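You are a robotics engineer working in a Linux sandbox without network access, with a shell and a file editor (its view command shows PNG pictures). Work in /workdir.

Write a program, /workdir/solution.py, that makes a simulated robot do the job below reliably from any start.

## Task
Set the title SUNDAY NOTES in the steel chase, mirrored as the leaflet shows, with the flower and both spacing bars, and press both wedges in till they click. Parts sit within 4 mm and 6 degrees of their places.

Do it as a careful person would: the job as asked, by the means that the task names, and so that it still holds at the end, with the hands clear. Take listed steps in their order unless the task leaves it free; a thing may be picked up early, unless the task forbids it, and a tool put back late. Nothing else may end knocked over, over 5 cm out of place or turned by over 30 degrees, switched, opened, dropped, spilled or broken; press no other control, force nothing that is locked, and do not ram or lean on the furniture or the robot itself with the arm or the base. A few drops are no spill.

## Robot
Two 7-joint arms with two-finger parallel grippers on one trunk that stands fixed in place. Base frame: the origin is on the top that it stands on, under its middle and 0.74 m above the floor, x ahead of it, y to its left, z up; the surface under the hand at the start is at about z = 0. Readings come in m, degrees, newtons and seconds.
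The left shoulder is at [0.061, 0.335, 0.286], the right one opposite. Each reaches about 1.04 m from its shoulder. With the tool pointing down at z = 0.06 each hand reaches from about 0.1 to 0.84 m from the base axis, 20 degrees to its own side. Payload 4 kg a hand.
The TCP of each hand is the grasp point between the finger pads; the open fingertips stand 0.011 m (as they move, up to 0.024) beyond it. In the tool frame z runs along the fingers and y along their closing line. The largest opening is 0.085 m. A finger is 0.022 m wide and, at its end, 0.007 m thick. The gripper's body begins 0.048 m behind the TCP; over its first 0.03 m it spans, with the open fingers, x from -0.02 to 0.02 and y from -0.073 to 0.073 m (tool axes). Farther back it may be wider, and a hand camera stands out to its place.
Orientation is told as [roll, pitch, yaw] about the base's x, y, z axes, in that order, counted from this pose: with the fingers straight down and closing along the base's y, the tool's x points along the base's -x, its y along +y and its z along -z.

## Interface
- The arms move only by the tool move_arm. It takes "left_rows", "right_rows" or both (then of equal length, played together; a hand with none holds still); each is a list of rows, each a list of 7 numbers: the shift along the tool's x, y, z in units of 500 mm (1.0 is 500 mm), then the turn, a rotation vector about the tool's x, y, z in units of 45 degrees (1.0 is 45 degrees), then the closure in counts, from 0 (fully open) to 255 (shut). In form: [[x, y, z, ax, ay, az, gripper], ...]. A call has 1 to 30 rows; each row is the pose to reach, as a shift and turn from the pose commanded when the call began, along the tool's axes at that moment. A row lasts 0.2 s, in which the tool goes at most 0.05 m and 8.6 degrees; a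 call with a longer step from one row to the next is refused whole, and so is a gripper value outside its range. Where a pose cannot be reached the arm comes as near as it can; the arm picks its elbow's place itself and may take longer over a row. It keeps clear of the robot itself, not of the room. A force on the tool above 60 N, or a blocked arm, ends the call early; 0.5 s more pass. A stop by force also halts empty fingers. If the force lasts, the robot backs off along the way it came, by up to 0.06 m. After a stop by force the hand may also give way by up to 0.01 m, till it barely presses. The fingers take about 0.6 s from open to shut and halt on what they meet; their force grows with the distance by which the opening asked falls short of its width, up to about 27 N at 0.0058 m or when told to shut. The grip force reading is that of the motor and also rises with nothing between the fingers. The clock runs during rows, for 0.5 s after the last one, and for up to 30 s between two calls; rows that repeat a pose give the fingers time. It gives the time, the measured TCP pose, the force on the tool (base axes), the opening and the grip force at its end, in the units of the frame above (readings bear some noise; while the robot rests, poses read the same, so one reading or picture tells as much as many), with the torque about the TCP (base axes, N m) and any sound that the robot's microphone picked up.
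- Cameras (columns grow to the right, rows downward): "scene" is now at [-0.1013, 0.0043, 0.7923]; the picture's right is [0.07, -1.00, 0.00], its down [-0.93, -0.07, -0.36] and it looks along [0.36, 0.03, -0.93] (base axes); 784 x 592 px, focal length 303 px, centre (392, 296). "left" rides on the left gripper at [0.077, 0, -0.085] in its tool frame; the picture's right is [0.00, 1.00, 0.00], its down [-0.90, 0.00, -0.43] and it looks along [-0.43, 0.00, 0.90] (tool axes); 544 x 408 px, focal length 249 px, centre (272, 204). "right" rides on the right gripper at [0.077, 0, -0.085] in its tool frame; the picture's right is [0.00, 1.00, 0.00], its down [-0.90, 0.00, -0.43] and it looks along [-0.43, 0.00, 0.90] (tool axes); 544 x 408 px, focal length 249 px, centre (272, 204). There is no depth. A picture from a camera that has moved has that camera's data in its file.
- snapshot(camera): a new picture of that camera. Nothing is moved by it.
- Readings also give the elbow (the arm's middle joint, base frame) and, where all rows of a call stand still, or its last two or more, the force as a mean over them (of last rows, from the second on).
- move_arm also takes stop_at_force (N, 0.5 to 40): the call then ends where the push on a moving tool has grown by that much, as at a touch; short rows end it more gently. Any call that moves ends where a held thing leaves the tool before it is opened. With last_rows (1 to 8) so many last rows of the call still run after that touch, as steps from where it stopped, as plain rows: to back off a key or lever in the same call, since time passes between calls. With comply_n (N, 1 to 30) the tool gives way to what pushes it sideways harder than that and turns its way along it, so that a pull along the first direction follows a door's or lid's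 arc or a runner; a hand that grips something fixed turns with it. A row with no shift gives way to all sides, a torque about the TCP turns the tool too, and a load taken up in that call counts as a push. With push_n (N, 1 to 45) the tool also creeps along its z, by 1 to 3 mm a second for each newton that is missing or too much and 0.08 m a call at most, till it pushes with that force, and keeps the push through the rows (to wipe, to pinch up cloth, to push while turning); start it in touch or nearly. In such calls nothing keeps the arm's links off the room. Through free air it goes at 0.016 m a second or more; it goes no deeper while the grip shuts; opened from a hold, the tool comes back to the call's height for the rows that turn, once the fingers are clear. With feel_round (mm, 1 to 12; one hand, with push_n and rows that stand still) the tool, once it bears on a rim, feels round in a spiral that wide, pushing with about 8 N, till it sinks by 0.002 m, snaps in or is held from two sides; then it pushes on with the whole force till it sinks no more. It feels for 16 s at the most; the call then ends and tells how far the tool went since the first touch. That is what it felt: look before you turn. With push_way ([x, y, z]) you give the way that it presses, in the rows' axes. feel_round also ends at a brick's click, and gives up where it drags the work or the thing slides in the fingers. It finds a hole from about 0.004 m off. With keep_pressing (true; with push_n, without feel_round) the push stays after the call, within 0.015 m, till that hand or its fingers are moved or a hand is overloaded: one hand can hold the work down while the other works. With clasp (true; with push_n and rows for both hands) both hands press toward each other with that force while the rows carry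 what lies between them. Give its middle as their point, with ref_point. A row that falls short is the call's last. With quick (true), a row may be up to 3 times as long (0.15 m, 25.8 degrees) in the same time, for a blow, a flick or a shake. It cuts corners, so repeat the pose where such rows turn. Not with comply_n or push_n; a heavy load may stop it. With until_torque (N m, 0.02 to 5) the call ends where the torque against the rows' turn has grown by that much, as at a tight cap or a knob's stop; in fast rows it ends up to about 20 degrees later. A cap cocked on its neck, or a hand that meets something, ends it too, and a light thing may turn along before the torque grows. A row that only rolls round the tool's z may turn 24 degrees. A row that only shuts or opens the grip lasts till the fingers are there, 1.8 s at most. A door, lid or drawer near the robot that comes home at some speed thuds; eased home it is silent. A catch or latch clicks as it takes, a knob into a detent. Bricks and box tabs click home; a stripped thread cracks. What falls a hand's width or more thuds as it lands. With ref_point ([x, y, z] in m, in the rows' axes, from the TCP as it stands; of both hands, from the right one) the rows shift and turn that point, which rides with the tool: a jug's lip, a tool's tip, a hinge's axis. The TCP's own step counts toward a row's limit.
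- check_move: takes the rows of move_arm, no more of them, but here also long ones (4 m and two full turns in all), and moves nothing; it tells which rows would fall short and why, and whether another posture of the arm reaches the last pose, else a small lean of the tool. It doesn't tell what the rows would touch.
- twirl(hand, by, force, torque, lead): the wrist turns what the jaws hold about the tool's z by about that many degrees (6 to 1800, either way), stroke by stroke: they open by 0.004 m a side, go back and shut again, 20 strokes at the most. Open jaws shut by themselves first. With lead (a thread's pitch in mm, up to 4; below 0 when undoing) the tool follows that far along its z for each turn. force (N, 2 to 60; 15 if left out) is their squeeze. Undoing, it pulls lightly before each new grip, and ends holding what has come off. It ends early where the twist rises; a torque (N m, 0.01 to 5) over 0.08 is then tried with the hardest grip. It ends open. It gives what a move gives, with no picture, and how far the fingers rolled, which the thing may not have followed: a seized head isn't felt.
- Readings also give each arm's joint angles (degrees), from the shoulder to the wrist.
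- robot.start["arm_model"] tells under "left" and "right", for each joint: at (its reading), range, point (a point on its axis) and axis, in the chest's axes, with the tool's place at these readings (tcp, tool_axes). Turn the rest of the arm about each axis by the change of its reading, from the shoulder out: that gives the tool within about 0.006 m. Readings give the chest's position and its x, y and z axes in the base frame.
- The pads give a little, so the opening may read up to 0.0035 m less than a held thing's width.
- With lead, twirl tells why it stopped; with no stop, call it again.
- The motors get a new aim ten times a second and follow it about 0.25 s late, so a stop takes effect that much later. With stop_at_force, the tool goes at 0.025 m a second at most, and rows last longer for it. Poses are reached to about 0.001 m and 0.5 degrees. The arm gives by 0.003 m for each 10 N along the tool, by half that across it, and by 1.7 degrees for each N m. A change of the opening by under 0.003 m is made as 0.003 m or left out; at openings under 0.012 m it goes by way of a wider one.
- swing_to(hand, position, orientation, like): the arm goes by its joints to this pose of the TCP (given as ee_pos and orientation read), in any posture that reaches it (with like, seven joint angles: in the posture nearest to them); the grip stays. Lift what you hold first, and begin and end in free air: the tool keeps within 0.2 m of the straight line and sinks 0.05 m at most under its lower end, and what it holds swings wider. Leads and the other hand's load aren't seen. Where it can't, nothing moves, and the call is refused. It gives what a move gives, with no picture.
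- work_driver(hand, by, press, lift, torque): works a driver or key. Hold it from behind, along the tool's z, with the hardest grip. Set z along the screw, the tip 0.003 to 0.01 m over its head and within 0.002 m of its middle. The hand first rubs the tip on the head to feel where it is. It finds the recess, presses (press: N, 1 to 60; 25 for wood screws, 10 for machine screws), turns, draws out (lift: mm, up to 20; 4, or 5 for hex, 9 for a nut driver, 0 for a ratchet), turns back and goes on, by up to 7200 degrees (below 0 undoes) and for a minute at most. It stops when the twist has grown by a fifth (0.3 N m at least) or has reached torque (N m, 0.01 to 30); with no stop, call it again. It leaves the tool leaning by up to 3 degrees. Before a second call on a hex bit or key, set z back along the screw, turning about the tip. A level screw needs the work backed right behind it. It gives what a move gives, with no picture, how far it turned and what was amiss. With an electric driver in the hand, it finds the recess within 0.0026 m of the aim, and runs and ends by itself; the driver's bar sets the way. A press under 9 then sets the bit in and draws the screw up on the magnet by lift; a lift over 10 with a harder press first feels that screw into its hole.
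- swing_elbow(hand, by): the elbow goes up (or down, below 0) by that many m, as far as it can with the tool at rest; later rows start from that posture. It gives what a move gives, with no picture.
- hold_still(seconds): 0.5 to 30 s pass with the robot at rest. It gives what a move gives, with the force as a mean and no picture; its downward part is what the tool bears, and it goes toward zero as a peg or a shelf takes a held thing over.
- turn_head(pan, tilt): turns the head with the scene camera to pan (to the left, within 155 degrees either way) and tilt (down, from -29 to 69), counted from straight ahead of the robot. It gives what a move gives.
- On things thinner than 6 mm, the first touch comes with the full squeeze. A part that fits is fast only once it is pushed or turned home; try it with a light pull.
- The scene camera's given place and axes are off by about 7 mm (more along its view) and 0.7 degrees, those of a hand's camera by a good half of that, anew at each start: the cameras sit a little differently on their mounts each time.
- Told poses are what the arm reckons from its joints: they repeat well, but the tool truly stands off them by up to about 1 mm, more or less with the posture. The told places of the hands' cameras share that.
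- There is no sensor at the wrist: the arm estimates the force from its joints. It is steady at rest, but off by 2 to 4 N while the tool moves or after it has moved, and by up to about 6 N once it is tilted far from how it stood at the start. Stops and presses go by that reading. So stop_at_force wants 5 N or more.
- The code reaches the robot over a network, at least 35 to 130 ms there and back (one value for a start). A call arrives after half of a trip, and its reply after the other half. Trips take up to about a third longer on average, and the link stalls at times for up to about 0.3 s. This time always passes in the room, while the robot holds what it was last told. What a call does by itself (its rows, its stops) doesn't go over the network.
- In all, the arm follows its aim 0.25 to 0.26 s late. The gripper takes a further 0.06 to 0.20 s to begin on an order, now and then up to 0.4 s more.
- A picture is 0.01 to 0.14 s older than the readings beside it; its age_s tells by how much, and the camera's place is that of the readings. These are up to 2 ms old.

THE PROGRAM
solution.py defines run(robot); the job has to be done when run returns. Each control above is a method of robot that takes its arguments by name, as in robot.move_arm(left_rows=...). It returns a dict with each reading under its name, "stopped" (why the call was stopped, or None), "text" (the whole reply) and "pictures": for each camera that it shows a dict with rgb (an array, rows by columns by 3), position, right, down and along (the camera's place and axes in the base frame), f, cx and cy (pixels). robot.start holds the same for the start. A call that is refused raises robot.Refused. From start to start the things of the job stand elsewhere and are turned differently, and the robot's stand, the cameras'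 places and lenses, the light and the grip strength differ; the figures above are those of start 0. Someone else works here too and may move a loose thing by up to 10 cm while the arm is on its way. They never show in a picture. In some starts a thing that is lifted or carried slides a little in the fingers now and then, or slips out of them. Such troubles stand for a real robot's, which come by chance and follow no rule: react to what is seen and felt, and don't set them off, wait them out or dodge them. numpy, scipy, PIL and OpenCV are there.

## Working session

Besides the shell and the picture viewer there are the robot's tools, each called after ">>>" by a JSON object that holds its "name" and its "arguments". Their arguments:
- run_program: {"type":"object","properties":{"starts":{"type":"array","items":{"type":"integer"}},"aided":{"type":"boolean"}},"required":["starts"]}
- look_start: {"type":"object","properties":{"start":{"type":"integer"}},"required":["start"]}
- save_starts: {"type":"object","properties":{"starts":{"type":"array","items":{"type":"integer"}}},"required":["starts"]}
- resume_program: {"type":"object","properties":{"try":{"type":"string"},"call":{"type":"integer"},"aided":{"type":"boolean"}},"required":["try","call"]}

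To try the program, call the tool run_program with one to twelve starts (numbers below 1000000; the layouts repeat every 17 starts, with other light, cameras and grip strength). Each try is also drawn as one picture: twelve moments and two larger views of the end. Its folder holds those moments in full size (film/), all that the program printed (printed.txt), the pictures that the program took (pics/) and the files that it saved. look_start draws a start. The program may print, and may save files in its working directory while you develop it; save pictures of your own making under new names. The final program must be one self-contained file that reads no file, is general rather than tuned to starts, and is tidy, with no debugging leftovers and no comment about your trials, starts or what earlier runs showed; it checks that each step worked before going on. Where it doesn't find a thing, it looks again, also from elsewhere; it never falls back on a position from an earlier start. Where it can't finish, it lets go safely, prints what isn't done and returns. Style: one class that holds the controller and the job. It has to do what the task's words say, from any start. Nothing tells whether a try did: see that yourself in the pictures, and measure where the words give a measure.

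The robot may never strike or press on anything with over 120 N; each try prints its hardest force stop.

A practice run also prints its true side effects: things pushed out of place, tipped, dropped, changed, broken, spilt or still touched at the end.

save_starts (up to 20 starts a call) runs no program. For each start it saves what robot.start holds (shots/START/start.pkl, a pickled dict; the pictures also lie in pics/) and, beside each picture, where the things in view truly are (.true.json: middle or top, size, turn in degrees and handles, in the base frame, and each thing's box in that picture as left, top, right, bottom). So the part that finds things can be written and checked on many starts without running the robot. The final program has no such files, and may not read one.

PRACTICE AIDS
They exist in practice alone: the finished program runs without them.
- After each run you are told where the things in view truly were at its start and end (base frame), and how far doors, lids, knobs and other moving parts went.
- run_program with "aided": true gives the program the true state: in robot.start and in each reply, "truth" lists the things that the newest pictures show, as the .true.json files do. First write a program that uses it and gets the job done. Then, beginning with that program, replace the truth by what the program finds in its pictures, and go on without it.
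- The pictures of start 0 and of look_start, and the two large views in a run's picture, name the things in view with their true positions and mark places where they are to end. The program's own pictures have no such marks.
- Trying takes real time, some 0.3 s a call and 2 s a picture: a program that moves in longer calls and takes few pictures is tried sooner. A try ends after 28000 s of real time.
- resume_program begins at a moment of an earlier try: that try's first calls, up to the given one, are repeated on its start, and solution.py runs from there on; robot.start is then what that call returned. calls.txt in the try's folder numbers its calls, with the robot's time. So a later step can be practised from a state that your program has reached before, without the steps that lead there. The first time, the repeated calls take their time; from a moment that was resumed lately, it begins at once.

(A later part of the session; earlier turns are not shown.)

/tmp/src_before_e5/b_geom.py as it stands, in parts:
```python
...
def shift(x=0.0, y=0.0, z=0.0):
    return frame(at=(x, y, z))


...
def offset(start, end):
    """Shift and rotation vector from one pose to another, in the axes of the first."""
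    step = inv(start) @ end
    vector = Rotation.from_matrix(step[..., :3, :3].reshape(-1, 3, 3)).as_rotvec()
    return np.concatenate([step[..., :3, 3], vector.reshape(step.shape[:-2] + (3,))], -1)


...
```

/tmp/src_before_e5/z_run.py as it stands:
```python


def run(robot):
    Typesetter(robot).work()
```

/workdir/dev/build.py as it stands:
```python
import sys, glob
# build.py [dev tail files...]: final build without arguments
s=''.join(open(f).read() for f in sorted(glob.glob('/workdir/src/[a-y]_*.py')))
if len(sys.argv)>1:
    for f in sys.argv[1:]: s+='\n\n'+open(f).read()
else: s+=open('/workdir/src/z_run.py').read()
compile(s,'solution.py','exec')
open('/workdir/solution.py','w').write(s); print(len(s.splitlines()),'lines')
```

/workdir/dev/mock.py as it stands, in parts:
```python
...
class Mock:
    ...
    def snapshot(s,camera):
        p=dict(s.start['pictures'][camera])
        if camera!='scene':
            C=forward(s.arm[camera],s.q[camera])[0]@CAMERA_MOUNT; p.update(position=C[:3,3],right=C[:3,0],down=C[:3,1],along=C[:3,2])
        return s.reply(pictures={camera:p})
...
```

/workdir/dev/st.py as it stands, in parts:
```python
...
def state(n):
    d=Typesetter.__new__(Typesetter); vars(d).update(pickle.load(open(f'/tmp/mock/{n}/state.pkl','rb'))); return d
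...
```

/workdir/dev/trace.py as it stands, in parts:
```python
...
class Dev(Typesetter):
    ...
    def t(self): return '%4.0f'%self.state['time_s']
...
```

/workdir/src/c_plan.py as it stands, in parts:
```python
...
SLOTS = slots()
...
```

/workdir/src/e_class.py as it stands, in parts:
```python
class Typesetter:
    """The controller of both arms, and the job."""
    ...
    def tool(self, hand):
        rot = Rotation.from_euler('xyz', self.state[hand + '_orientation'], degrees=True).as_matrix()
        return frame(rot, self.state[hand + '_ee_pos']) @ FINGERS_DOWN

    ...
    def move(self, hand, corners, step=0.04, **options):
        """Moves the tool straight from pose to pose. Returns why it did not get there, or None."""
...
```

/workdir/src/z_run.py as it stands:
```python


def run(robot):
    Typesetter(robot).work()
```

>>> {"name": "run_program", "arguments": {"starts": [28,30,32,34,35,36,37,38,39,40,41,42], "aided": true}}

```text
start 28: the program ran to its end; ended at 812 s after 608 calls; force stops 0; side effects: none; picture: runs/026_start28/film.png
truly, at the start (base frame, m): letter s block middle [0.479, -0.058, 0.012], turned 136.0 degrees; letter u block middle [0.083, 0.205, 0.012], turned -23.0 degrees; letter n block middle [0.026, -0.162, 0.012], turned -42.0 degrees; letter d block middle [0.306, 0.424, 0.017], turned 113.0 degrees; letter a block middle [0.213, 0.38, 0.017], turned 5.0 degrees; letter y block middle [0.189, -0.034, 0.017], turned 87.0 degrees; spacing bar middle [0.26, 0.291, 0.007], turned 178.0 degrees; letter n block middle [0.403, 0.503, 0.012], turned -47.0 degrees; letter o block middle [0.139, 0.025, 0.012], turned 28.0 degrees; letter t block middle [0.24, 0.11, 0.016], turned 167.0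 degrees; letter s block middle [0.119, 0.141, 0.012], turned 104.0 degrees; flower block middle [0.403, -0.026, 0.012], turned 2.0 degrees; spacing bar middle [0.33, -0.304, 0.007], turned -9.0 degrees; locking wedge middle [0.385, -0.166, 0.009], turned 31.0 degrees; locking wedge middle [0.076, 0.089, 0.009], turned 9.0 degrees; type board middle [0.255, 0.425, 0.003], turned -90.0 degrees
truly, at the end (base frame, m): letter s block middle [0.239, 0.174, 0.016], turned -89.0 degrees; letter u block middle [0.29, 0.103, 0.016], turned -90.0 degrees; letter n block middle [0.29, 0.127, 0.016], turned -90.0 degrees; letter d block middle [0.29, 0.15, 0.016], turned -90.0 degrees; letter a block middle [0.29, 0.173, 0.016], turned -90.0 degrees; letter y block middle [0.29, 0.196, 0.016], turned -90.0 degrees; spacing bar middle [0.265, 0.15, 0.011], turned -90.0 degrees; letter n block middle [0.239, 0.085, 0.016], turned -90.0 degrees; letter o block middle [0.24, 0.109, 0.016], turned -90.0 degrees; letter t block middle [0.24, 0.132, 0.016], turned -90.0 degrees; letter e block middle [0.24, 0.153, 0.016], turned -90.0 degrees; letter s block middle [0.29, 0.082, 0.016], turned 90.0 degrees; flower block middle [0.239, 0.196, 0.016], turned 91.0 degrees; spacing bar middle [0.214, 0.15, 0.011], turned 90.0 degrees; locking wedge middle [0.239, 0.218, 0.021], turned 91.0 degrees; locking wedge middle [0.289, 0.218, 0.021], turned 89.0 degrees
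Trouble: the bar does not touch where it should
Trouble: the bar does not touch where it should
The title is set, and both wedges have clicked.
truth of 16 worst mm/yaw/tilt [2.  1.2 0. ] clicks 2
seated 16 time  812 pictures 111 cpu 75

start 30: the program ran to its end; ended at 810 s after 580 calls; force stops 0; side effects: none; picture: runs/026_start30/film.png
truly, at the start (base frame, m): letter s block middle [0.497, 0.116, 0.012], turned 99.0 degrees; letter u block middle [0.136, 0.181, 0.012], turned 37.0 degrees; letter n block middle [0.198, 0.178, 0.012], turned 81.0 degrees; letter d block middle [0.454, 0.279, 0.012], turned -62.0 degrees; letter a block middle [0.408, 0.21, 0.012], turned 75.0 degrees; letter y block middle [0.11, 0.04, 0.012], turned -57.0 degrees; spacing bar middle [0.434, 0.414, 0.007], turned -95.0 degrees; letter n block middle [0.226, 0.52, 0.017], turned -110.0 degrees; letter o block middle [0.166, 0.098, 0.012], turned 46.0 degrees; letter t block middle [0.527, -0.125, 0.012], turned -139.0 degrees; letter s block middle [0.512, 0.416, 0.012], turned 120.0 degrees; flower block middle [0.399, -0.296, 0.012], turned -107.0 degrees; spacing bar middle [0.437, -0.115, 0.007], turned -90.0 degrees; locking wedge middle [0.485, 0.193, 0.009], turned -62.0 degrees; locking wedge middle [0.481, 0.0, 0.009], turned -84.0 degrees; type board middle [0.305, -0.125, 0.003], turned -90.0 degrees
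truly, at the end (base frame, m): letter s block middle [0.34, 0.082, 0.016], turned 90.0 degrees; letter u block middle [0.34, 0.103, 0.016], turned -90.0 degrees; letter n block middle [0.34, 0.127, 0.016], turned -90.0 degrees; letter d block middle [0.34, 0.15, 0.016], turned -90.0 degrees; letter a block middle [0.34, 0.173, 0.016], turned -90.0 degrees; letter y block middle [0.34, 0.197, 0.016], turned -90.0 degrees; spacing bar middle [0.264, 0.15, 0.011], turned 90.0 degrees; letter n block middle [0.289, 0.085, 0.016], turned -90.0 degrees; letter o block middle [0.289, 0.109, 0.016], turned 90.0 degrees; letter t block middle [0.289, 0.132, 0.016], turned -90.0 degrees; letter e block middle [0.289, 0.153, 0.016], turned -90.0 degrees; letter s block middle [0.29, 0.172, 0.016], turned 90.0 degrees; flower block middle [0.29, 0.195, 0.016], turned 90.0 degrees; spacing bar middle [0.315, 0.15, 0.011], turned -90.0 degrees; locking wedge middle [0.339, 0.218, 0.021], turned 90.0 degrees; locking wedge middle [0.289, 0.218, 0.021], turned -91.0 degrees
Trouble: the bar does not touch where it should
Trouble: the bar does not touch where it should
The title is set, and both wedges have clicked.
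truth of 16 worst mm/yaw/tilt [1.2 0.7 0. ] clicks 2
seated 16 time  810 pictures 100 cpu 67

start 32: the program ran to its end; ended at 748 s after 556 calls; force stops 0; side effects: none; picture: runs/026_start32/film.png
truly, at the start (base frame, m): letter s block middle [0.505, -0.277, 0.012], turned 177.0 degrees; letter u block middle [0.242, 0.219, 0.017], turned 102.0 degrees; letter n block middle [0.334, -0.365, 0.017], turned 107.0 degrees; letter d block middle [0.175, 0.223, 0.017], turned -67.0 degrees; letter a block middle [0.223, 0.141, 0.017], turned 39.0 degrees; letter y block middle [0.415, 0.041, 0.012], turned 104.0 degrees; spacing bar middle [0.413, 0.203, 0.007], turned -93.0 degrees; letter n block middle [0.481, 0.198, 0.012], turned -33.0 degrees; letter o block middle [0.217, -0.35, 0.015], turned 105.0 degrees; letter t block middle [0.288, -0.163, 0.015], turned -175.0 degrees; letter e block middle [0.29, -0.022, 0.016], turned 6.0 degrees; letter s block middle [0.461, -0.121, 0.012], turned -70.0 degrees; flower block middle [0.381, -0.206, 0.014], turned 0.0 degrees; spacing bar middle [0.416, -0.332, 0.007], turned 87.0 degrees; locking wedge middle [0.474, 0.105, 0.009], turned -132.0 degrees; locking wedge middle [0.074, -0.188, 0.009], turned -11.0 degrees
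truly, at the end (base frame, m): letter s block middle [0.29, -0.028, 0.016], turned -90.0 degrees; letter u block middle [0.34, -0.097, 0.016], turned -90.0 degrees; letter n block middle [0.29, -0.115, 0.016], turned -90.0 degrees; letter d block middle [0.34, -0.05, 0.016], turned -90.0 degrees; letter a block middle [0.34, -0.027, 0.016], turned -90.0 degrees; letter y block middle [0.34, -0.004, 0.016], turned -90.0 degrees; spacing bar middle [0.315, -0.05, 0.011], turned 90.0 degrees; letter n block middle [0.34, -0.073, 0.016], turned -90.0 degrees; letter o block middle [0.29, -0.091, 0.016], turned 90.0 degrees; letter t block middle [0.29, -0.068, 0.016], turned -90.0 degrees; letter e block middle [0.29, -0.047, 0.016], turned -90.0 degrees; letter s block middle [0.34, -0.118, 0.016], turned -90.0 degrees; flower block middle [0.29, -0.005, 0.016], turned -90.0 degrees; spacing bar middle [0.264, -0.05, 0.011], turned 90.0 degrees; locking wedge middle [0.339, 0.018, 0.021], turned -92.0 degrees; locking wedge middle [0.289, 0.018, 0.021], turned 90.0 degrees
Trouble: stopped in row 10 (left hand): the held thing left the tool; the commanded pose is now the measured one
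The title is set, and both wedges have clicked.
truth of 16 worst mm/yaw/tilt [1.7 2.5 0. ] clicks 2
seated 16 time  748 pictures 107 cpu 78

start 34: the program ran to its end; ended at 696 s after 517 calls; force stops 0; side effects: none; picture: runs/026_start34/film.png
truly, at the start (base frame, m): letter s block middle [0.333, -0.353, 0.009], turned 76.0 degrees; letter u block middle [0.505, 0.194, 0.012], turned -69.0 degrees; letter n block middle [0.365, -0.081, 0.012], turned -123.0 degrees; letter d block middle [0.448, 0.206, 0.012], turned 96.0 degrees; letter a block middle [0.17, 0.143, 0.012], turned -103.0 degrees; letter y block middle [0.49, -0.057, 0.012], turned -158.0 degrees; spacing bar middle [0.291, 0.188, 0.007], turned -163.0 degrees; letter n block middle [0.512, 0.429, 0.012], turned 119.0 degrees; letter o block middle [0.115, -0.162, 0.012], turned 104.0 degrees; letter t block middle [0.336, -0.196, 0.017], turned 7.0 degrees; letter e block middle [0.468, 0.356, 0.012], turned 88.0 degrees; letter s block middle [0.331, 0.351, 0.017], turned -56.0 degrees; flower block middle [0.256, -0.306, 0.017], turned 19.0 degrees; spacing bar middle [0.474, -0.215, 0.007], turned 132.0 degrees; locking wedge middle [0.188, 0.016, 0.009], turned -130.0 degrees; locking wedge middle [0.517, 0.294, 0.009], turned 154.0 degrees
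truly, at the end (base frame, m): letter s block middle [0.289, 0.073, 0.016], turned -90.0 degrees; letter u block middle [0.34, 0.003, 0.016], turned -90.0 degrees; letter n block middle [0.34, 0.027, 0.016], turned -90.0 degrees; letter d block middle [0.34, 0.051, 0.016], turned -90.0 degrees; letter a block middle [0.34, 0.073, 0.016], turned -90.0 degrees; letter y block middle [0.34, 0.097, 0.016], turned -90.0 degrees; spacing bar middle [0.315, 0.05, 0.011], turned -90.0 degrees; letter n block middle [0.29, -0.015, 0.016], turned -90.0 degrees; letter o block middle [0.29, 0.009, 0.016], turned 90.0 degrees; letter t block middle [0.29, 0.032, 0.016], turned -90.0 degrees; letter e block middle [0.29, 0.053, 0.016], turned -90.0 degrees; letter s block middle [0.34, -0.018, 0.016], turned -90.0 degrees; flower block middle [0.289, 0.095, 0.016], turned 90.0 degrees; spacing bar middle [0.264, 0.05, 0.011], turned 90.0 degrees; locking wedge middle [0.339, 0.118, 0.021], turned -90.0 degrees; locking wedge middle [0.289, 0.118, 0.021], turned 90.0 degrees
Trouble: the arm fell short
The title is set, and both wedges have clicked.
truth of 16 worst mm/yaw/tilt [1.2 0.3 0. ] clicks 2
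seated 16 time  696 pictures 102 cpu 75

start 35: the program ran to its end; ended at 742 s after 547 calls; force stops 0; side effects: none; picture: runs/026_start35/film.png
truly, at the start (base frame, m): letter s block middle [0.264, -0.196, 0.012], turned 20.0 degrees; letter u block middle [0.225, 0.171, 0.012], turned -74.0 degrees; letter n block middle [0.144, -0.181, 0.012], turned -118.0 degrees; letter d block middle [0.534, 0.401, 0.012], turned 100.0 degrees; letter a block middle [0.397, 0.183, 0.012], turned 122.0 degrees; letter y block middle [0.274, -0.288, 0.012], turned -33.0 degrees; spacing bar middle [0.462, 0.305, 0.007], turned -133.0 degrees; letter n block middle [0.149, 0.01, 0.012], turned 65.0 degrees; letter o block middle [0.312, -0.077, 0.014], turned 30.0 degrees; letter t block middle [0.435, 0.067, 0.012], turned 9.0 degrees; letter e block middle [0.325, 0.446, 0.014], turned -144.0 degrees; letter s block middle [0.152, 0.244, 0.012], turned -128.0 degrees; flower block middle [0.309, -0.353, 0.012], turned -7.0 degrees; spacing bar middle [0.45, -0.049, 0.007], turned 128.0 degrees; locking wedge middle [0.41, 0.126, 0.009], turned -76.0 degrees; locking wedge middle [0.488, 0.145, 0.009], turned 40.0 degrees
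truly, at the end (base frame, m): letter s block middle [0.34, -0.017, 0.016], turned 90.0 degrees; letter u block middle [0.34, 0.004, 0.016], turned -90.0 degrees; letter n block middle [0.289, -0.015, 0.016], turned -90.0 degrees; letter d block middle [0.34, 0.051, 0.016], turned -90.0 degrees; letter a block middle [0.34, 0.073, 0.016], turned -90.0 degrees; letter y block middle [0.34, 0.097, 0.016], turned -90.0 degrees; spacing bar middle [0.314, 0.05, 0.011], turned -90.0 degrees; letter n block middle [0.34, 0.028, 0.016], turned -90.0 degrees; letter o block middle [0.289, 0.009, 0.016], turned 90.0 degrees; letter t block middle [0.289, 0.032, 0.016], turned -90.0 degrees; letter e block middle [0.289, 0.053, 0.016], turned -90.0 degrees; letter s block middle [0.289, 0.072, 0.016], turned 90.0 degrees; flower block middle [0.289, 0.095, 0.016], turned 90.0 degrees; spacing bar middle [0.264, 0.05, 0.011], turned -90.0 degrees; locking wedge middle [0.339, 0.118, 0.021], turned 90.0 degrees; locking wedge middle [0.289, 0.118, 0.021], turned 90.0 degrees
Trouble: stopped in row 5 (left hand): the held thing left the tool; the commanded pose is now the measured one
Trouble: stopped in row 7 (left hand): the held thing left the tool; the commanded pose is now the measured one
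The title is set, and both wedges have clicked.
truth of 16 worst mm/yaw/tilt [1.4 0.2 0. ] clicks 2
seated 16 time  742 pictures 105 cpu 74

start 36: the program ran to its end; ended at 844 s after 572 calls; force stops 0; side effects: none; picture: runs/026_start36/film.png
truly, at the start (base frame, m): letter s block middle [0.214, 0.122, 0.017], turned -32.0 degrees; letter u block middle [0.25, 0.657, 0.017], turned -172.0 degrees; letter n block middle [0.33, -0.041, 0.017], turned -145.0 degrees; letter d block middle [0.237, 0.453, 0.015], turned -126.0 degrees; letter a block middle [0.361, 0.558, 0.017], turned -109.0 degrees; letter y block middle [0.067, 0.133, 0.012], turned -114.0 degrees; spacing bar middle [0.017, 0.625, 0.007], turned -102.0 degrees; letter n block middle [0.431, 0.582, 0.012], turned -97.0 degrees; letter o block middle [0.185, -0.021, 0.017], turned 95.0 degrees; letter t block middle [0.321, 0.14, 0.015], turned 167.0 degrees; letter e block middle [0.44, 0.36, 0.012], turned -94.0 degrees; flower block middle [0.275, -0.177, 0.012], turned 25.0 degrees; spacing bar middle [0.392, 0.077, 0.007], turned -102.0 degrees; locking wedge middle [0.38, 0.264, 0.009], turned 47.0 degrees; locking wedge middle [0.108, 0.224, 0.009], turned 127.0 degrees; type board middle [0.255, 0.025, 0.003], turned -90.0 degrees
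truly, at the end (base frame, m): letter s block middle [0.29, 0.232, 0.016], turned -90.0 degrees; letter u block middle [0.29, 0.253, 0.016], turned -90.0 degrees; letter n block middle [0.24, 0.235, 0.016], turned -90.0 degrees; letter d block middle [0.29, 0.301, 0.016], turned -90.0 degrees; letter a block middle [0.29, 0.324, 0.016], turned -90.0 degrees; letter y block middle [0.29, 0.347, 0.016], turned -90.0 degrees; spacing bar middle [0.215, 0.3, 0.011], turned 90.0 degrees; letter n block middle [0.29, 0.277, 0.016], turned -90.0 degrees; letter o block middle [0.24, 0.259, 0.016], turned 90.0 degrees; letter t block middle [0.24, 0.282, 0.016], turned -90.0 degrees; letter e block middle [0.24, 0.303, 0.016], turned -90.0 degrees; letter s block middle [0.24, 0.323, 0.016], turned 90.0 degrees; flower block middle [0.24, 0.345, 0.016], turned -90.0 degrees; spacing bar middle [0.265, 0.3, 0.011], turned -90.0 degrees; locking wedge middle [0.239, 0.368, 0.021], turned 90.0 degrees; locking wedge middle [0.289, 0.368, 0.021], turned -90.0 degrees
The title is set, and both wedges have clicked.
truth of 16 worst mm/yaw/tilt [1.8 0.7 0. ] clicks 2
seated 16 time  844 pictures 103 cpu 75

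start 37: the program ran to its end; ended at 768 s after 542 calls; force stops 0; side effects: none; picture: runs/026_start37/film.png
truly, at the start (base frame, m): letter s block middle [0.5, -0.325, 0.012], turned -124.0 degrees; letter u block middle [0.168, 0.219, 0.015], turned 79.0 degrees; letter d block middle [0.171, 0.114, 0.012], turned -81.0 degrees; letter a block middle [0.341, 0.07, 0.012], turned 69.0 degrees; letter y block middle [0.289, -0.232, 0.017], turned -58.0 degrees; spacing bar middle [0.454, 0.316, 0.007], turned 61.0 degrees; letter n block middle [0.459, -0.005, 0.012], turned -130.0 degrees; letter o block middle [0.464, -0.445, 0.012], turned -134.0 degrees; letter t block middle [0.327, -0.009, 0.016], turned -25.0 degrees; letter e block middle [0.416, 0.054, 0.012], turned 50.0 degrees; letter s block middle [0.494, 0.189, 0.012], turned 41.0 degrees; flower block middle [0.394, -0.401, 0.015], turned 99.0 degrees; spacing bar middle [0.459, -0.142, 0.007], turned -58.0 degrees; locking wedge middle [0.442, 0.115, 0.009], turned 79.0 degrees; locking wedge middle [0.198, -0.211, 0.009], turned -103.0 degrees; leaflet middle [0.641, -0.077, 0.133], turned -86.0 degrees
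truly, at the end (base frame, m): letter s block middle [0.29, -0.028, 0.016], turned -90.0 degrees; letter u block middle [0.34, -0.097, 0.016], turned -90.0 degrees; letter n block middle [0.29, -0.115, 0.016], turned -90.0 degrees; letter d block middle [0.34, -0.05, 0.016], turned -90.0 degrees; letter a block middle [0.34, -0.027, 0.016], turned -90.0 degrees; letter y block middle [0.34, -0.004, 0.016], turned -90.0 degrees; spacing bar middle [0.264, -0.05, 0.011], turned -90.0 degrees; letter n block middle [0.34, -0.073, 0.016], turned -90.0 degrees; letter o block middle [0.29, -0.091, 0.016], turned -90.0 degrees; letter t block middle [0.29, -0.068, 0.016], turned -90.0 degrees; letter e block middle [0.29, -0.047, 0.016], turned -90.0 degrees; letter s block middle [0.34, -0.118, 0.016], turned -90.0 degrees; flower block middle [0.29, -0.005, 0.016], turned 90.0 degrees; spacing bar middle [0.315, -0.05, 0.011], turned -90.0 degrees; locking wedge middle [0.289, 0.018, 0.021], turned -90.0 degrees; locking wedge middle [0.339, 0.018, 0.021], turned -90.0 degrees
The title is set, and both wedges have clicked.
truth of 16 worst mm/yaw/tilt [1.8 0.1 0. ] clicks 2
seated 16 time  768 pictures 105 cpu 76

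start 38: the program ran to its end; ended at 770 s after 558 calls; force stops 0; side effects: none; picture: runs/026_start38/film.png
truly, at the start (base frame, m): letter s block middle [0.04, 0.109, 0.012], turned 32.0 degrees; letter u block middle [0.552, -0.065, 0.012], turned -77.0 degrees; letter n block middle [0.204, 0.02, 0.017], turned -73.0 degrees; letter d block middle [0.912, 0.028, 0.014], turned -61.0 degrees; letter a block middle [0.728, -0.07, 0.012], turned -80.0 degrees; letter y block middle [0.186, -0.068, 0.012], turned 46.0 degrees; spacing bar middle [0.658, 0.248, 0.007], turned 170.0 degrees; letter n block middle [0.813, 0.024, 0.017], turned -166.0 degrees; letter o block middle [0.361, -0.12, 0.012], turned 91.0 degrees; letter t block middle [0.545, -0.147, 0.012], turned 17.0 degrees; letter e block middle [0.745, 0.094, 0.017], turned -132.0 degrees; letter s block middle [0.87, -0.111, 0.012], turned -97.0 degrees; flower block middle [0.106, 0.025, 0.015], turned 114.0 degrees; spacing bar middle [0.359, -0.066, 0.007], turned 5.0 degrees; locking wedge middle [0.198, -0.131, 0.009], turned -134.0 degrees; locking wedge middle [0.616, 0.166, 0.009], turned -36.0 degrees
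truly, at the end (base frame, m): letter s block middle [0.432, 0.01, 0.016], turned 0.0 degrees; letter u block middle [0.454, 0.01, 0.016], turned 180.0 degrees; letter n block middle [0.478, 0.01, 0.016], turned 180.0 degrees; letter d block middle [0.501, 0.01, 0.016], turned 180.0 degrees; letter a block middle [0.524, 0.01, 0.016], turned 180.0 degrees; letter y block middle [0.547, 0.01, 0.016], turned 180.0 degrees; spacing bar middle [0.5, 0.085, 0.011], turned 180.0 degrees; letter n block middle [0.435, 0.06, 0.016], turned -180.0 degrees; letter o block middle [0.459, 0.06, 0.016], turned -180.0 degrees; letter t block middle [0.482, 0.06, 0.016], turned -180.0 degrees; letter e block middle [0.503, 0.06, 0.016], turned -180.0 degrees; letter s block middle [0.523, 0.06, 0.016], turned 0.0 degrees; flower block middle [0.546, 0.06, 0.016], turned -180.0 degrees; spacing bar middle [0.5, 0.035, 0.011], turned 0.0 degrees; locking wedge middle [0.568, 0.061, 0.021], turned 180.0 degrees; locking wedge middle [0.568, 0.011, 0.021], turned 0.0 degrees
Trouble: stopped in row 6 (right hand): the held thing left the tool; the commanded pose is now the measured one
Trouble: stopped in row 6 (right hand): the held thing left the tool; the commanded pose is now the measured one
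Trouble: stopped in row 9 (left hand): the held thing left the tool; the commanded pose is now the measured one
The title is set, and both wedges have clicked.
truth of 16 worst mm/yaw/tilt [1.8 0.1 0. ] clicks 2
seated 16 time  770 pictures 107 cpu 70

start 39: the program ran to its end; ended at 1222 s after 921 calls; force stops 0; side effects: none; picture: runs/026_start39/film.png
truly, at the start (base frame, m): letter s block middle [0.304, -0.089, 0.012], turned -135.0 degrees; letter u block middle [0.911, -0.065, 0.012], turned 60.0 degrees; letter n block middle [0.578, 0.047, 0.016], turned 98.0 degrees; letter d block middle [0.709, 0.169, 0.012], turned -137.0 degrees; letter a block middle [0.646, 0.162, 0.012], turned 92.0 degrees; letter y block middle [0.503, -0.093, 0.012], turned 108.0 degrees; spacing bar middle [0.907, -0.127, 0.007], turned -174.0 degrees; letter n block middle [0.727, 0.292, 0.012], turned -43.0 degrees; letter o block middle [0.451, -0.08, 0.012], turned -161.0 degrees; letter t block middle [0.436, 0.236, 0.012], turned 148.0 degrees; letter e block middle [0.893, 0.021, 0.017], turned 109.0 degrees; letter s block middle [1.016, 0.064, 0.012], turned 89.0 degrees; flower block middle [0.248, 0.12, 0.017], turned 37.0 degrees; spacing bar middle [0.163, -0.073, 0.007], turned 58.0 degrees; locking wedge middle [0.366, -0.143, 0.009], turned 128.0 degrees; locking wedge middle [0.65, -0.083, 0.009], turned 99.0 degrees
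truly, at the end (base frame, m): letter s block middle [0.532, 0.01, 0.016], turned 180.0 degrees; letter u block middle [0.553, 0.01, 0.016], turned 180.0 degrees; letter n block middle [0.577, 0.01, 0.016], turned 180.0 degrees; letter d block middle [0.6, 0.01, 0.016], turned 180.0 degrees; letter a block middle [0.622, 0.01, 0.016], turned 180.0 degrees; letter y block middle [0.646, 0.01, 0.016], turned 180.0 degrees; spacing bar middle [0.6, 0.035, 0.011], turned 0.0 degrees; letter n block middle [0.535, 0.06, 0.016], turned -180.0 degrees; letter o block middle [0.559, 0.06, 0.016], turned -180.0 degrees; letter t block middle [0.582, 0.06, 0.016], turned -180.0 degrees; letter e block middle [0.603, 0.06, 0.016], turned -180.0 degrees; letter s block middle [0.622, 0.06, 0.016], turned -180.0 degrees; flower block middle [0.644, 0.061, 0.016], turned 0.0 degrees; spacing bar middle [0.6, 0.086, 0.011], turned -180.0 degrees; locking wedge middle [0.668, 0.061, 0.021], turned -179.0 degrees; locking wedge middle [0.668, 0.011, 0.021], turned 0.0 degrees
Trouble: the O does not sit in its place
Trouble: the bar does not touch where it should
Trouble: the bar does not touch where it should
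Trouble: the bar does not touch where it should
Trouble: the bar does not touch where it should
Trouble: the bar does not touch where it should
Trouble: the bar does not touch where it should
Trouble: the bar does not touch where it should
The title is set, and both wedges have clicked.
truth of 16 worst mm/yaw/tilt [2.6 0.9 0. ] clicks 2
seated 16 time 1222 pictures 170 cpu 117

start 40: the program ran to its end; ended at 1246 s after 882 calls; force stops 0; side effects: none; picture: runs/026_start40/film.png
truly, at the start (base frame, m): letter s block middle [0.137, 0.055, 0.012], turned -140.0 degrees; letter u block middle [0.194, 0.253, 0.012], turned 152.0 degrees; letter n block middle [0.169, -0.21, 0.012], turned -96.0 degrees; letter y block middle [0.58, -0.149, 0.012], turned 9.0 degrees; spacing bar middle [0.52, 0.448, 0.007], turned -129.0 degrees; letter n block middle [0.262, 0.358, 0.017], turned 108.0 degrees; letter o block middle [0.318, -0.135, 0.017], turned -45.0 degrees; letter t block middle [0.136, 0.123, 0.012], turned 155.0 degrees; letter e block middle [0.299, 0.159, 0.016], turned 113.0 degrees; letter s block middle [0.186, 0.317, 0.012], turned 63.0 degrees; flower block middle [0.152, -0.125, 0.012], turned -64.0 degrees; spacing bar middle [0.433, -0.254, 0.007], turned -114.0 degrees; locking wedge middle [0.429, 0.101, 0.009], turned -176.0 degrees; locking wedge middle [0.405, 0.212, 0.009], turned 96.0 degrees; type board middle [0.305, 0.425, 0.003], turned -90.0 degrees; leaflet middle [0.609, 0.116, 0.133], turned -103.0 degrees
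truly, at the end (base frame, m): letter s block middle [0.34, 0.082, 0.016], turned -90.0 degrees; letter u block middle [0.34, 0.103, 0.016], turned -90.0 degrees; letter n block middle [0.289, 0.085, 0.016], turned -90.0 degrees; letter d block middle [0.34, 0.15, 0.016], turned -90.0 degrees; letter a block middle [0.34, 0.173, 0.016], turned -90.0 degrees; letter y block middle [0.34, 0.196, 0.016], turned -90.0 degrees; spacing bar middle [0.314, 0.15, 0.011], turned -90.0 degrees; letter n block middle [0.34, 0.127, 0.016], turned -90.0 degrees; letter o block middle [0.289, 0.109, 0.016], turned 90.0 degrees; letter t block middle [0.289, 0.132, 0.016], turned -90.0 degrees; letter e block middle [0.289, 0.153, 0.016], turned -90.0 degrees; letter s block middle [0.29, 0.173, 0.016], turned 90.0 degrees; flower block middle [0.289, 0.196, 0.016], turned 90.0 degrees; spacing bar middle [0.264, 0.15, 0.011], turned -90.0 degrees; locking wedge middle [0.289, 0.218, 0.021], turned 90.0 degrees; locking wedge middle [0.339, 0.218, 0.021], turned 90.0 degrees
Trouble: stopped in row 14 (right hand): the held thing left the tool; the commanded pose is now the measured one
Trouble: the block is not in the right hand
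Trouble: stopped in row 7 (right hand): the held thing left the tool; the commanded pose is now the measured one
Trouble: stopped in row 4 (right hand): the held thing left the tool; the commanded pose is now the measured one
The title is set, and both wedges have clicked.
truth of 16 worst mm/yaw/tilt [2.1 0.3 0. ] clicks 2
seated 16 time 1246 pictures 178 cpu 166

start 41: the program ran to its end; ended at 762 s after 556 calls; force stops 0; side effects: none; picture: runs/026_start41/film.png
truly, at the start (base frame, m): letter s block middle [0.215, -0.091, 0.012], turned 85.0 degrees; letter u block middle [0.484, -0.053, 0.012], turned -82.0 degrees; letter n block middle [0.038, 0.13, 0.012], turned 36.0 degrees; letter d block middle [0.712, 0.233, 0.012], turned 7.0 degrees; letter a block middle [0.944, 0.031, 0.012], turned 152.0 degrees; letter y block middle [0.221, -0.143, 0.012], turned -95.0 degrees; spacing bar middle [0.843, -0.178, 0.007], turned -61.0 degrees; letter n block middle [0.668, -0.085, 0.015], turned -148.0 degrees; letter o block middle [0.101, -0.071, 0.012], turned -64.0 degrees; letter t block middle [0.537, 0.022, 0.016], turned 37.0 degrees; letter e block middle [0.719, 0.083, 0.017], turned 111.0 degrees; letter s block middle [0.776, 0.046, 0.017], turned 112.0 degrees; flower block middle [0.252, 0.207, 0.012], turned -111.0 degrees; spacing bar middle [0.374, -0.067, 0.007], turned 72.0 degrees; locking wedge middle [0.567, -0.097, 0.009], turned -56.0 degrees; locking wedge middle [0.471, 0.21, 0.009], turned 122.0 degrees
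truly, at the end (base frame, m): letter s block middle [0.432, 0.01, 0.016], turned 180.0 degrees; letter u block middle [0.453, 0.01, 0.016], turned 180.0 degrees; letter n block middle [0.435, 0.061, 0.016], turned 180.0 degrees; letter d block middle [0.5, 0.01, 0.016], turned 180.0 degrees; letter a block middle [0.523, 0.01, 0.016], turned -180.0 degrees; letter y block middle [0.547, 0.01, 0.016], turned -180.0 degrees; spacing bar middle [0.5, 0.086, 0.011], turned 180.0 degrees; letter n block middle [0.477, 0.01, 0.016], turned 180.0 degrees; letter o block middle [0.459, 0.061, 0.016], turned 180.0 degrees; letter t block middle [0.482, 0.061, 0.016], turned 180.0 degrees; letter e block middle [0.504, 0.061, 0.016], turned 180.0 degrees; letter s block middle [0.523, 0.06, 0.016], turned 0.0 degrees; flower block middle [0.546, 0.06, 0.016], turned 180.0 degrees; spacing bar middle [0.5, 0.036, 0.011], turned 0.0 degrees; locking wedge middle [0.568, 0.011, 0.021], turned 0.0 degrees; locking wedge middle [0.568, 0.061, 0.021], turned 180.0 degrees
The title is set, and both wedges have clicked.
truth of 16 worst mm/yaw/tilt [1.7 0.  0. ] clicks 2
seated 16 time  762 pictures 106 cpu 71

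start 42: the program ran to its end; ended at 829 s after 576 calls; force stops 0; side effects: none; picture: runs/026_start42/film.png
truly, at the start (base frame, m): letter s block middle [0.164, -0.047, 0.012], turned 82.0 degrees; letter u block middle [0.429, 0.102, 0.012], turned 83.0 degrees; letter n block middle [0.25, 0.004, 0.016], turned -22.0 degrees; letter d block middle [0.223, 0.487, 0.015], turned -77.0 degrees; letter a block middle [0.325, 0.176, 0.012], turned -96.0 degrees; letter y block middle [0.464, -0.067, 0.012], turned -25.0 degrees; spacing bar middle [0.525, 0.368, 0.007], turned 125.0 degrees; letter n block middle [0.312, 0.279, 0.015], turned -136.0 degrees; letter o block middle [0.403, -0.105, 0.012], turned 42.0 degrees; letter t block middle [0.387, -0.049, 0.012], turned -28.0 degrees; letter e block middle [0.423, 0.173, 0.012], turned -133.0 degrees; letter s block middle [0.161, 0.326, 0.015], turned 168.0 degrees; flower block middle [0.101, -0.115, 0.012], turned -137.0 degrees; spacing bar middle [0.449, -0.256, 0.007], turned 114.0 degrees; locking wedge middle [0.371, 0.038, 0.009], turned 18.0 degrees; locking wedge middle [0.103, 0.065, 0.009], turned 41.0 degrees
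truly, at the end (base frame, m): letter s block middle [0.29, -0.018, 0.016], turned -90.0 degrees; letter u block middle [0.29, 0.003, 0.016], turned -90.0 degrees; letter n block middle [0.29, 0.027, 0.016], turned -90.0 degrees; letter d block middle [0.29, 0.05, 0.016], turned -90.0 degrees; letter a block middle [0.29, 0.073, 0.016], turned -90.0 degrees; letter y block middle [0.29, 0.096, 0.016], turned -90.0 degrees; spacing bar middle [0.214, 0.05, 0.011], turned 90.0 degrees; letter n block middle [0.24, -0.014, 0.016], turned -90.0 degrees; letter o block middle [0.24, 0.01, 0.016], turned 90.0 degrees; letter t block middle [0.24, 0.033, 0.016], turned -90.0 degrees; letter e block middle [0.24, 0.054, 0.016], turned -90.0 degrees; letter s block middle [0.239, 0.073, 0.016], turned -90.0 degrees; flower block middle [0.239, 0.096, 0.016], turned -90.0 degrees; spacing bar middle [0.265, 0.05, 0.011], turned -90.0 degrees; locking wedge middle [0.289, 0.118, 0.021], turned 90.0 degrees; locking wedge middle [0.239, 0.118, 0.021], turned 90.0 degrees
Trouble: the arm fell short
Trouble: the arm fell short
The title is set, and both wedges have clicked.
truth of 16 worst mm/yaw/tilt [2.2 0.3 0. ] clicks 2
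seated 16 time  829 pictures 111 cpu 81
```

```bash
cd /workdir && for s in 28 30 39; do echo == $s; grep -B7 'does not touch' runs/026_start$s/trace.txt | grep -v '^--' | grep -E 'felt|TROUBLE|load moved|chase|!' | cut -c1-150 | head -16; done; echo; grep -h felt runs/026_*/trace.txt | awk '{$1="";print}' | cut -c1-80 | head -70 | paste - - 
```

```text
== 28
 289     felt [-4.   0.  15.9] 0.06 force [-0.2 -3.1  2.5]
 294 TROUBLE RuntimeError: the bar does not touch where it should ['advance', 'set_part', 'lay_bar', 'feel', 'feel']
 546     felt [-4.5  0.1 16.6] -0.02 force [ 0.9 -4.6  1.3]
 550 TROUBLE RuntimeError: the bar does not touch where it should ['advance', 'set_part', 'lay_bar', 'feel', 'feel']
== 30
 253     felt [-4.2  0.2 16.1] 0.18 force [ 1.1 -3.8  0.6]
 257 TROUBLE RuntimeError: the bar does not touch where it should ['advance', 'set_part', 'lay_bar', 'feel', 'feel']
 292     felt [-4.3 -0.  15.6] 0.09 force [-0.  -3.6  1.2]
 296 TROUBLE RuntimeError: the bar does not touch where it should ['advance', 'set_part', 'lay_bar', 'feel', 'feel']
== 39
 626     felt [-4.1  0.4 16.7] 0.10 force [-0.  -5.   1.2]
 630 TROUBLE RuntimeError: the bar does not touch where it should ['advance', 'set_part', 'lay_bar', 'feel', 'feel']
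 664     felt [-4.3  0.4 16.2] 0.06 force [ 0.1 -6.7  0. ]
 669 TROUBLE RuntimeError: the bar does not touch where it should ['advance', 'set_part', 'lay_bar', 'feel', 'feel']
 702     felt [-3.8 -0.4 15.9] 0.05 force [-0.6 -5.3 -0.4]
 707 TROUBLE RuntimeError: the bar does not touch where it should ['advance', 'set_part', 'lay_bar', 'feel', 'feel']
 742     felt [-3.9 -0.1 16. ] -0.14 force [-1.4 -5.1 -0.5]
 746 TROUBLE RuntimeError: the bar does not touch where it should ['advance', 'set_part', 'lay_bar', 'feel', 'feel']
 828     felt [-4.5  0.2 15.6] 0.06 force [-0.1 -6.5  0.3]
 832 TROUBLE RuntimeError: the bar does not touch where it should ['advance', 'set_part', 'lay_bar', 'feel', 'feel']
 866     felt [-4.  -0.1 16. ] 0.17 force [-1.1 -6.2  1.2]
 872 TROUBLE RuntimeError: the bar does not touch where it should ['advance', 'set_part', 'lay_bar', 'feel', 'feel']
 953     felt [-4.6  0.7 16.4] 0.24 force [-0.6 -5.1  0.2]
 957 TROUBLE RuntimeError: the bar does not touch where it should ['advance', 'set_part', 'lay_bar', 'feel', 'feel']

 felt [-4. 0. 15.9] 0.06 force [-0.2 -3.1 2.5]	 felt [-3.7 0.2 16.4] -0.08 force [-0.2 -1.6 1.5]
 felt [ 1.6 -0.5 8.3] -0.00 force [-4.6 1.2 -0.6]	 felt [-4.5 0.1 16.6] -0.02 force [ 0.9 -4.6 1.3]
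 felt [-4.6 0.3 16.3] 0.26 force [-0.2 -3. 2.4]	 felt [ 1.7 -0.1 8.4] -0.00 force [-4.5 1.5 1.1]
 felt [-4.2 0.2 16.1] 0.18 force [ 1.1 -3.8 0.6]	 felt [-4.3 -0. 15.6] 0.09 force [-0. -3.6 1.2]
 felt [-4.1 0.2 15.7] 0.06 force [ 1.3 -3.9 0.9]	 felt [0.9 0. 8.2] 0.20 force [-5.7 0.2 -0.5]
 felt [-5. 0.7 16.2] 0.08 force [ 0.4 -5.5 -0.5]	 felt [0.4 0.2 7.2] 0.13 force [-5.6 -3.1 1.1]
 felt [-4. 0.5 16. ] 0.23 force [-1.6 -6.3 0.9]	 felt [-0.1 -0.4 7.6] -0.00 force [-2.6 0.6 0.5]
 felt [-3.9 0.1 15.2] -0.24 force [ 0.2 -6.9 2.1]	 felt [-0.1 -0. 6.7] -0.11 force [-0.5 0.3 2.2]
 felt [-4.1 -0.2 16. ] -0.18 force [-1.2 -4.3 0.6]	 felt [ 1.7 -0.1 7.1] 0.20 force [-8.1 0.5 1.2]
 felt [-3.8 1. 15.9] 0.20 force [ 0.6 -2.6 0.6]	 felt [0.5 0. 8.4] 0.21 force [-5.7 0.6 0.9]
 felt [-3.9 0.5 15.3] 0.05 force [ 2.3 -4.7 3.9]	 felt [-0.3 -0.5 6.2] 0.20 force [0.6 1. 1.4]
 felt [-4.1 0.9 15.8] 0.53 force [ 0.3 -4.6 -0.6]	 felt [ 0.4 -0.3 8.1] 0.10 force [-7. 0.7 -0.2]
 felt [-4.5 0.2 16.2] 0.17 force [ 0.2 -4.1 1.4]	 felt [ 2.4 -0.7 8.7] -0.03 force [-3.4 -0.6 1.4]
 felt [-4.2 -0.4 15.7] 0.29 force [-0.4 -5.5 0.7]	 felt [ 1.4 -0.5 8.5] -0.07 force [-6.2 -1.6 0.6]
 felt [-4.2 -0.1 15.5] -0.09 force [-1.3 -5.9 1.2]	 felt [0.4 0.2 6.9] 0.10 force [-1.2 -0.6 -0.7]
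 felt [-4. 0.5 15.9] 0.13 force [-0.2 -4.8 -0.2]	 felt [0.9 0.4 7.8] 0.11 force [-6.7 1.2 -0.3]
 felt [-4.1 0.7 17. ] 0.19 force [ 1. -4.1 -0.1]	 felt [0.6 0.4 8.7] -0.10 force [-6.2 -1.8 0.4]
 felt [-3.9 1.1 15.7] 0.39 force [-0.2 -5.2 0.7]	 felt [1.7 0.1 7.7] -0.00 force [-4.6 -0.7 -0.5]
 felt [-3.6 0.4 17.6] 0.08 force [-0.3 -5.5 -2.3]	 felt [ 1.2 -0.1 8. ] -0.19 force [-7.8 -0.3 -2. ]
 felt [-4.1 0.4 16.7] 0.10 force [-0. -5. 1.2]	 felt [-4.3 0.4 16.2] 0.06 force [ 0.1 -6.7 0. ]
 felt [-3.8 -0.4 15.9] 0.05 force [-0.6 -5.3 -0.4]	 felt [-3.9 -0.1 16. ] -0.14 force [-1.4 -5.1 -0.5]
 felt [-4.5 0.2 15.6] 0.06 force [-0.1 -6.5 0.3]	 felt [-4. -0.1 16. ] 0.17 force [-1.1 -6.2 1.2]
 felt [-4.6 0.7 16.4] 0.24 force [-0.6 -5.1 0.2]	 felt [-4.4 0.1 16.4] 0.18 force [-0.2 -6.4 1. ]
 felt [ 0.9 -0.2 8.4] 0.20 force [-7.8 -1.8 -0.4]	 felt [-4.7 0. 14.9] 0.17 force [ 0.4 -1.3 0.3]
 felt [1. 0.4 7.6] 0.54 force [-6.7 0.6 1.6]	 felt [-4.6 0.5 16. ] 0.24 force [ 0.7 -3.8 0.7]
 felt [1. 0.3 8.3] 0.01 force [-6.3 -0.3 1.1]	 felt [-4.4 0.1 16. ] 0.01 force [-0.7 -2.8 1.8]
 felt [ 0.8 -0. 8.2] 0.20 force [-7.1 0.4 0.8]	 felt [-3.8 0.4 16.4] 0.04 force [-1.6 -4.1 -1.5]
 felt [ 1.9 -0.2 8. ] -0.30 force [-5.6 -0.5 -0.5]	 felt [-4. -0.1 16.3] 0.08 force [-0.1 -5.3 2.2]
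 felt [0.5 0.1 8.5] 0.20 force [-6.6 -0.2 0.7]	 felt [-4.1 -0.1 16. ] -0.07 force [ 0.5 -4.8 0.9]
 felt [ 1.8 -0.7 7.4] 0.27 force [-7.1 1.3 2.4]	
```

```bash
cd /workdir && awk '$1>=612 && $1<=640' runs/026_start39/trace.txt | cut -c1-210; echo ...; awk '$1>=975 && $1<=1005' runs/026_start39/trace.txt | cut -c1-210; grep -n -E '^ *[0-9]+ ' runs/026_start39/calls.txt | awk '$2+0>0' | head -0; grep -E ' 62[5-9]\.| 630\.' runs/026_start39/calls.txt | cut -c1-200
```

```text
 614   taken True v88 [165.8 -68.7   7.5] tilt 1.1 width 17.9
 620   v89 load moved [0.1 0.2 0.2] [ 0.  -0.1  0. ]
 620   v89 chase [-0.2  0.1 -0.3] 0.00
 622     at [-4.  -8.  26.3] [-0.1 -0.3 -0. ] force [-0.7 -1.7 -1.3]
 623     at [-3.4 -7.7 16.3] [-0.1 -0.2 -0. ] force [-1.2 -1.6 -0.4]
 624     at [-3.7 -2.3 15.9] [-0.1 -0.2 -0.1] force [-0.1 -1.2  0.8]
 626     felt [-4.1  0.4 16.7] 0.10 force [-0.  -5.   1.2]
 627     at [-4.2  0.3 15.5] [0.1 0.2 0.1] force [-0.9 -2.6  0.5]
 628     at [-4.4  0.1  7.2] [0.1 6.1 0.1] force [-0.9 -0.6  0.6]
 629     at [-1.5  0.2  7.7] [0.1 5.6 0.1] force [-0.9  0.5 -1. ]
 630 TROUBLE RuntimeError: the bar does not touch where it should ['advance', 'set_part', 'lay_bar', 'feel', 'feel']
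 638    ! move_arm stopped in row 5 (left hand): the force on the tool changed by as much 
 640   put aside [  70. -140.    7.]
...
 976 take bar left [  69.6 -140.9    7.1] SET lean 0 cost 0.4
 976   v137: wedge wedge block? bar
 983   taken True v138 [533.9 186.3   6.6] tilt 0.0 width 17.9
 985   v139 load moved [-0.1  0.3 -0.1] [ 0.   0.1 -0. ]
 985   v139 chase [-0.3  0.2 -0.3] -0.18
 987     at [-4.2 -7.6 26.1] [0.  0.2 0.1] force [-1.  -2.2 -0.6]
 988     at [-4.3 -7.4 15.7] [0.1 0.2 0.1] force [ 0.6 -2.3  0. ]
 989     at [-3.8 -2.3 16. ] [0.  0.2 0.1] force [-1.3 -2.3  0.3]
 991     felt [-4.4  0.1 16.4] 0.18 force [-0.2 -6.4  1. ]
 992     at [-3.5 -0.5 16.1] [0.2 0.1 0.2] force [-1.3 -2.1 -0.2]
 993     at [-3.7  0.1  8.2] [0.3 6.  0.3] force [-0.9 -1.3 -1.1]
 993     at [-1.8  0.2  7.1] [0.2 5.9 0.3] force [-1.6 -0.2 -1.1]
 996     felt [ 0.9 -0.2  8.4] 0.20 force [-7.8 -1.8 -0.4]
 997     at [ 0.9 -0.5  4. ] [-0.3  2.4  0.3] force [-5.9 -1.4  1.3]
 999   let go [ 0.9 -0.5  4. ] [-0.3  2.4  0.3] force [-5.9 -1.4  1.3]
1000   v140 sits bar True
1000 examine wedge [-51.1 127.7  10. ] 0
1004   v141: wedge wedge block?
463 626.0 s move_arm
464 627.0 s move_arm
465 627.8 s move_arm
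466 628.6 s move_arm
467 630.5 s move_arm
```

```bash
cd /workdir && ls runs/026_start39 | grep -v '^[vp][0-9]*.pkl' ; ls dev; sed -n 460,472p runs/026_start39/calls.txt
```

```text
calls.txt
film
film.png
pics
printed.txt
solution.py
trace.txt
base.py
build.py
chasefit.pkl
collect.py
cr.py
drops.py
e10.py
e11.py
e12.py
e7.py
e8.py
e9.py
ed.py
fitchase.py
fitgrip.py
glyphimg.pkl
glyphs.py
glyphs2.py
grip.pkl
kin0.py
kin1.py
lib.py
logs.py
m1.png
m2.png
m3.png
mock.py
mock2.py
mock3.py
mockall.sh
mont.py
pl.py
rel.py
replay.py
scenes0.png
scenes1.png
scenes2.png
st.py
story.sh
sum.sh
t1.py
t10.py
t11.py
t12.py
t13.py
t14.py
t15.py
t16.py
t17.py
t18.py
t19.py
t2.py
t20.py
t21.py
t22.py
t23.py
t24.py
t25.py
t26.py
t3.py
t4.py
t5.py
t6.py
t7.py
t8.py
t9.py
top.py
trace.py
v2.py
v3.py
view.py
460 622.0 s move_arm
461 623.4 s move_arm
462 624.4 s move_arm
463 626.0 s move_arm
464 627.0 s move_arm
465 627.8 s move_arm
466 628.6 s move_arm
467 630.5 s move_arm
468 631.8 s move_arm
469 632.1 s check_move
470 634.3 s move_arm
471 635.7 s move_arm
472 637.7 s move_arm
```

```bash
cd /workdir && cat > dev/probe1.py <<'EOF'
import pickle
np.set_printoptions(suppress=True,linewidth=200,precision=1)
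def run(robot):
    v=pickle.load(open('/workdir/runs/026_start39/v089.pkl','rb')); chase=v['chase']; load=v['load']['left']
    d=Typesetter.__new__(Typesetter); d.robot=robot; d.state=dict(robot.start); d.clicked=False; d.aim={'left':d.tool('left')}; d.opening={'left':0}
    seat=chase@SLOTS[13][1]
    def show(tag,r=None):
        r=robot.snapshot(camera='left'); t=[x for x in r['truth'] if 'bar' in x['name']]; t=min(t,key=lambda x:norm(x['centre']-seat[:3,3]))
        o=offset(seat,d.tool('left')@load.pose)
        print(tag,o[:3]*1e3,np.degrees(o[3:]),'F',np.array(d.state['left_force'])@chase[:3,:3],'true',(inv(seat)@shift(*t['centre']))[:3,3]*1e3,round(t['tilt'],1),'w',d.state['left_grip_width'],d.state['left_gripper_force'])
    show('start')
    for i in range(8):
        print(d.move('left',[shift(*0.001*seat[:3,0])@d.aim['left']],step=0.001,stop_at_force=8)); show(i)
EOF
python dev/build.py dev/probe1.py
```

```text
1971 lines
```

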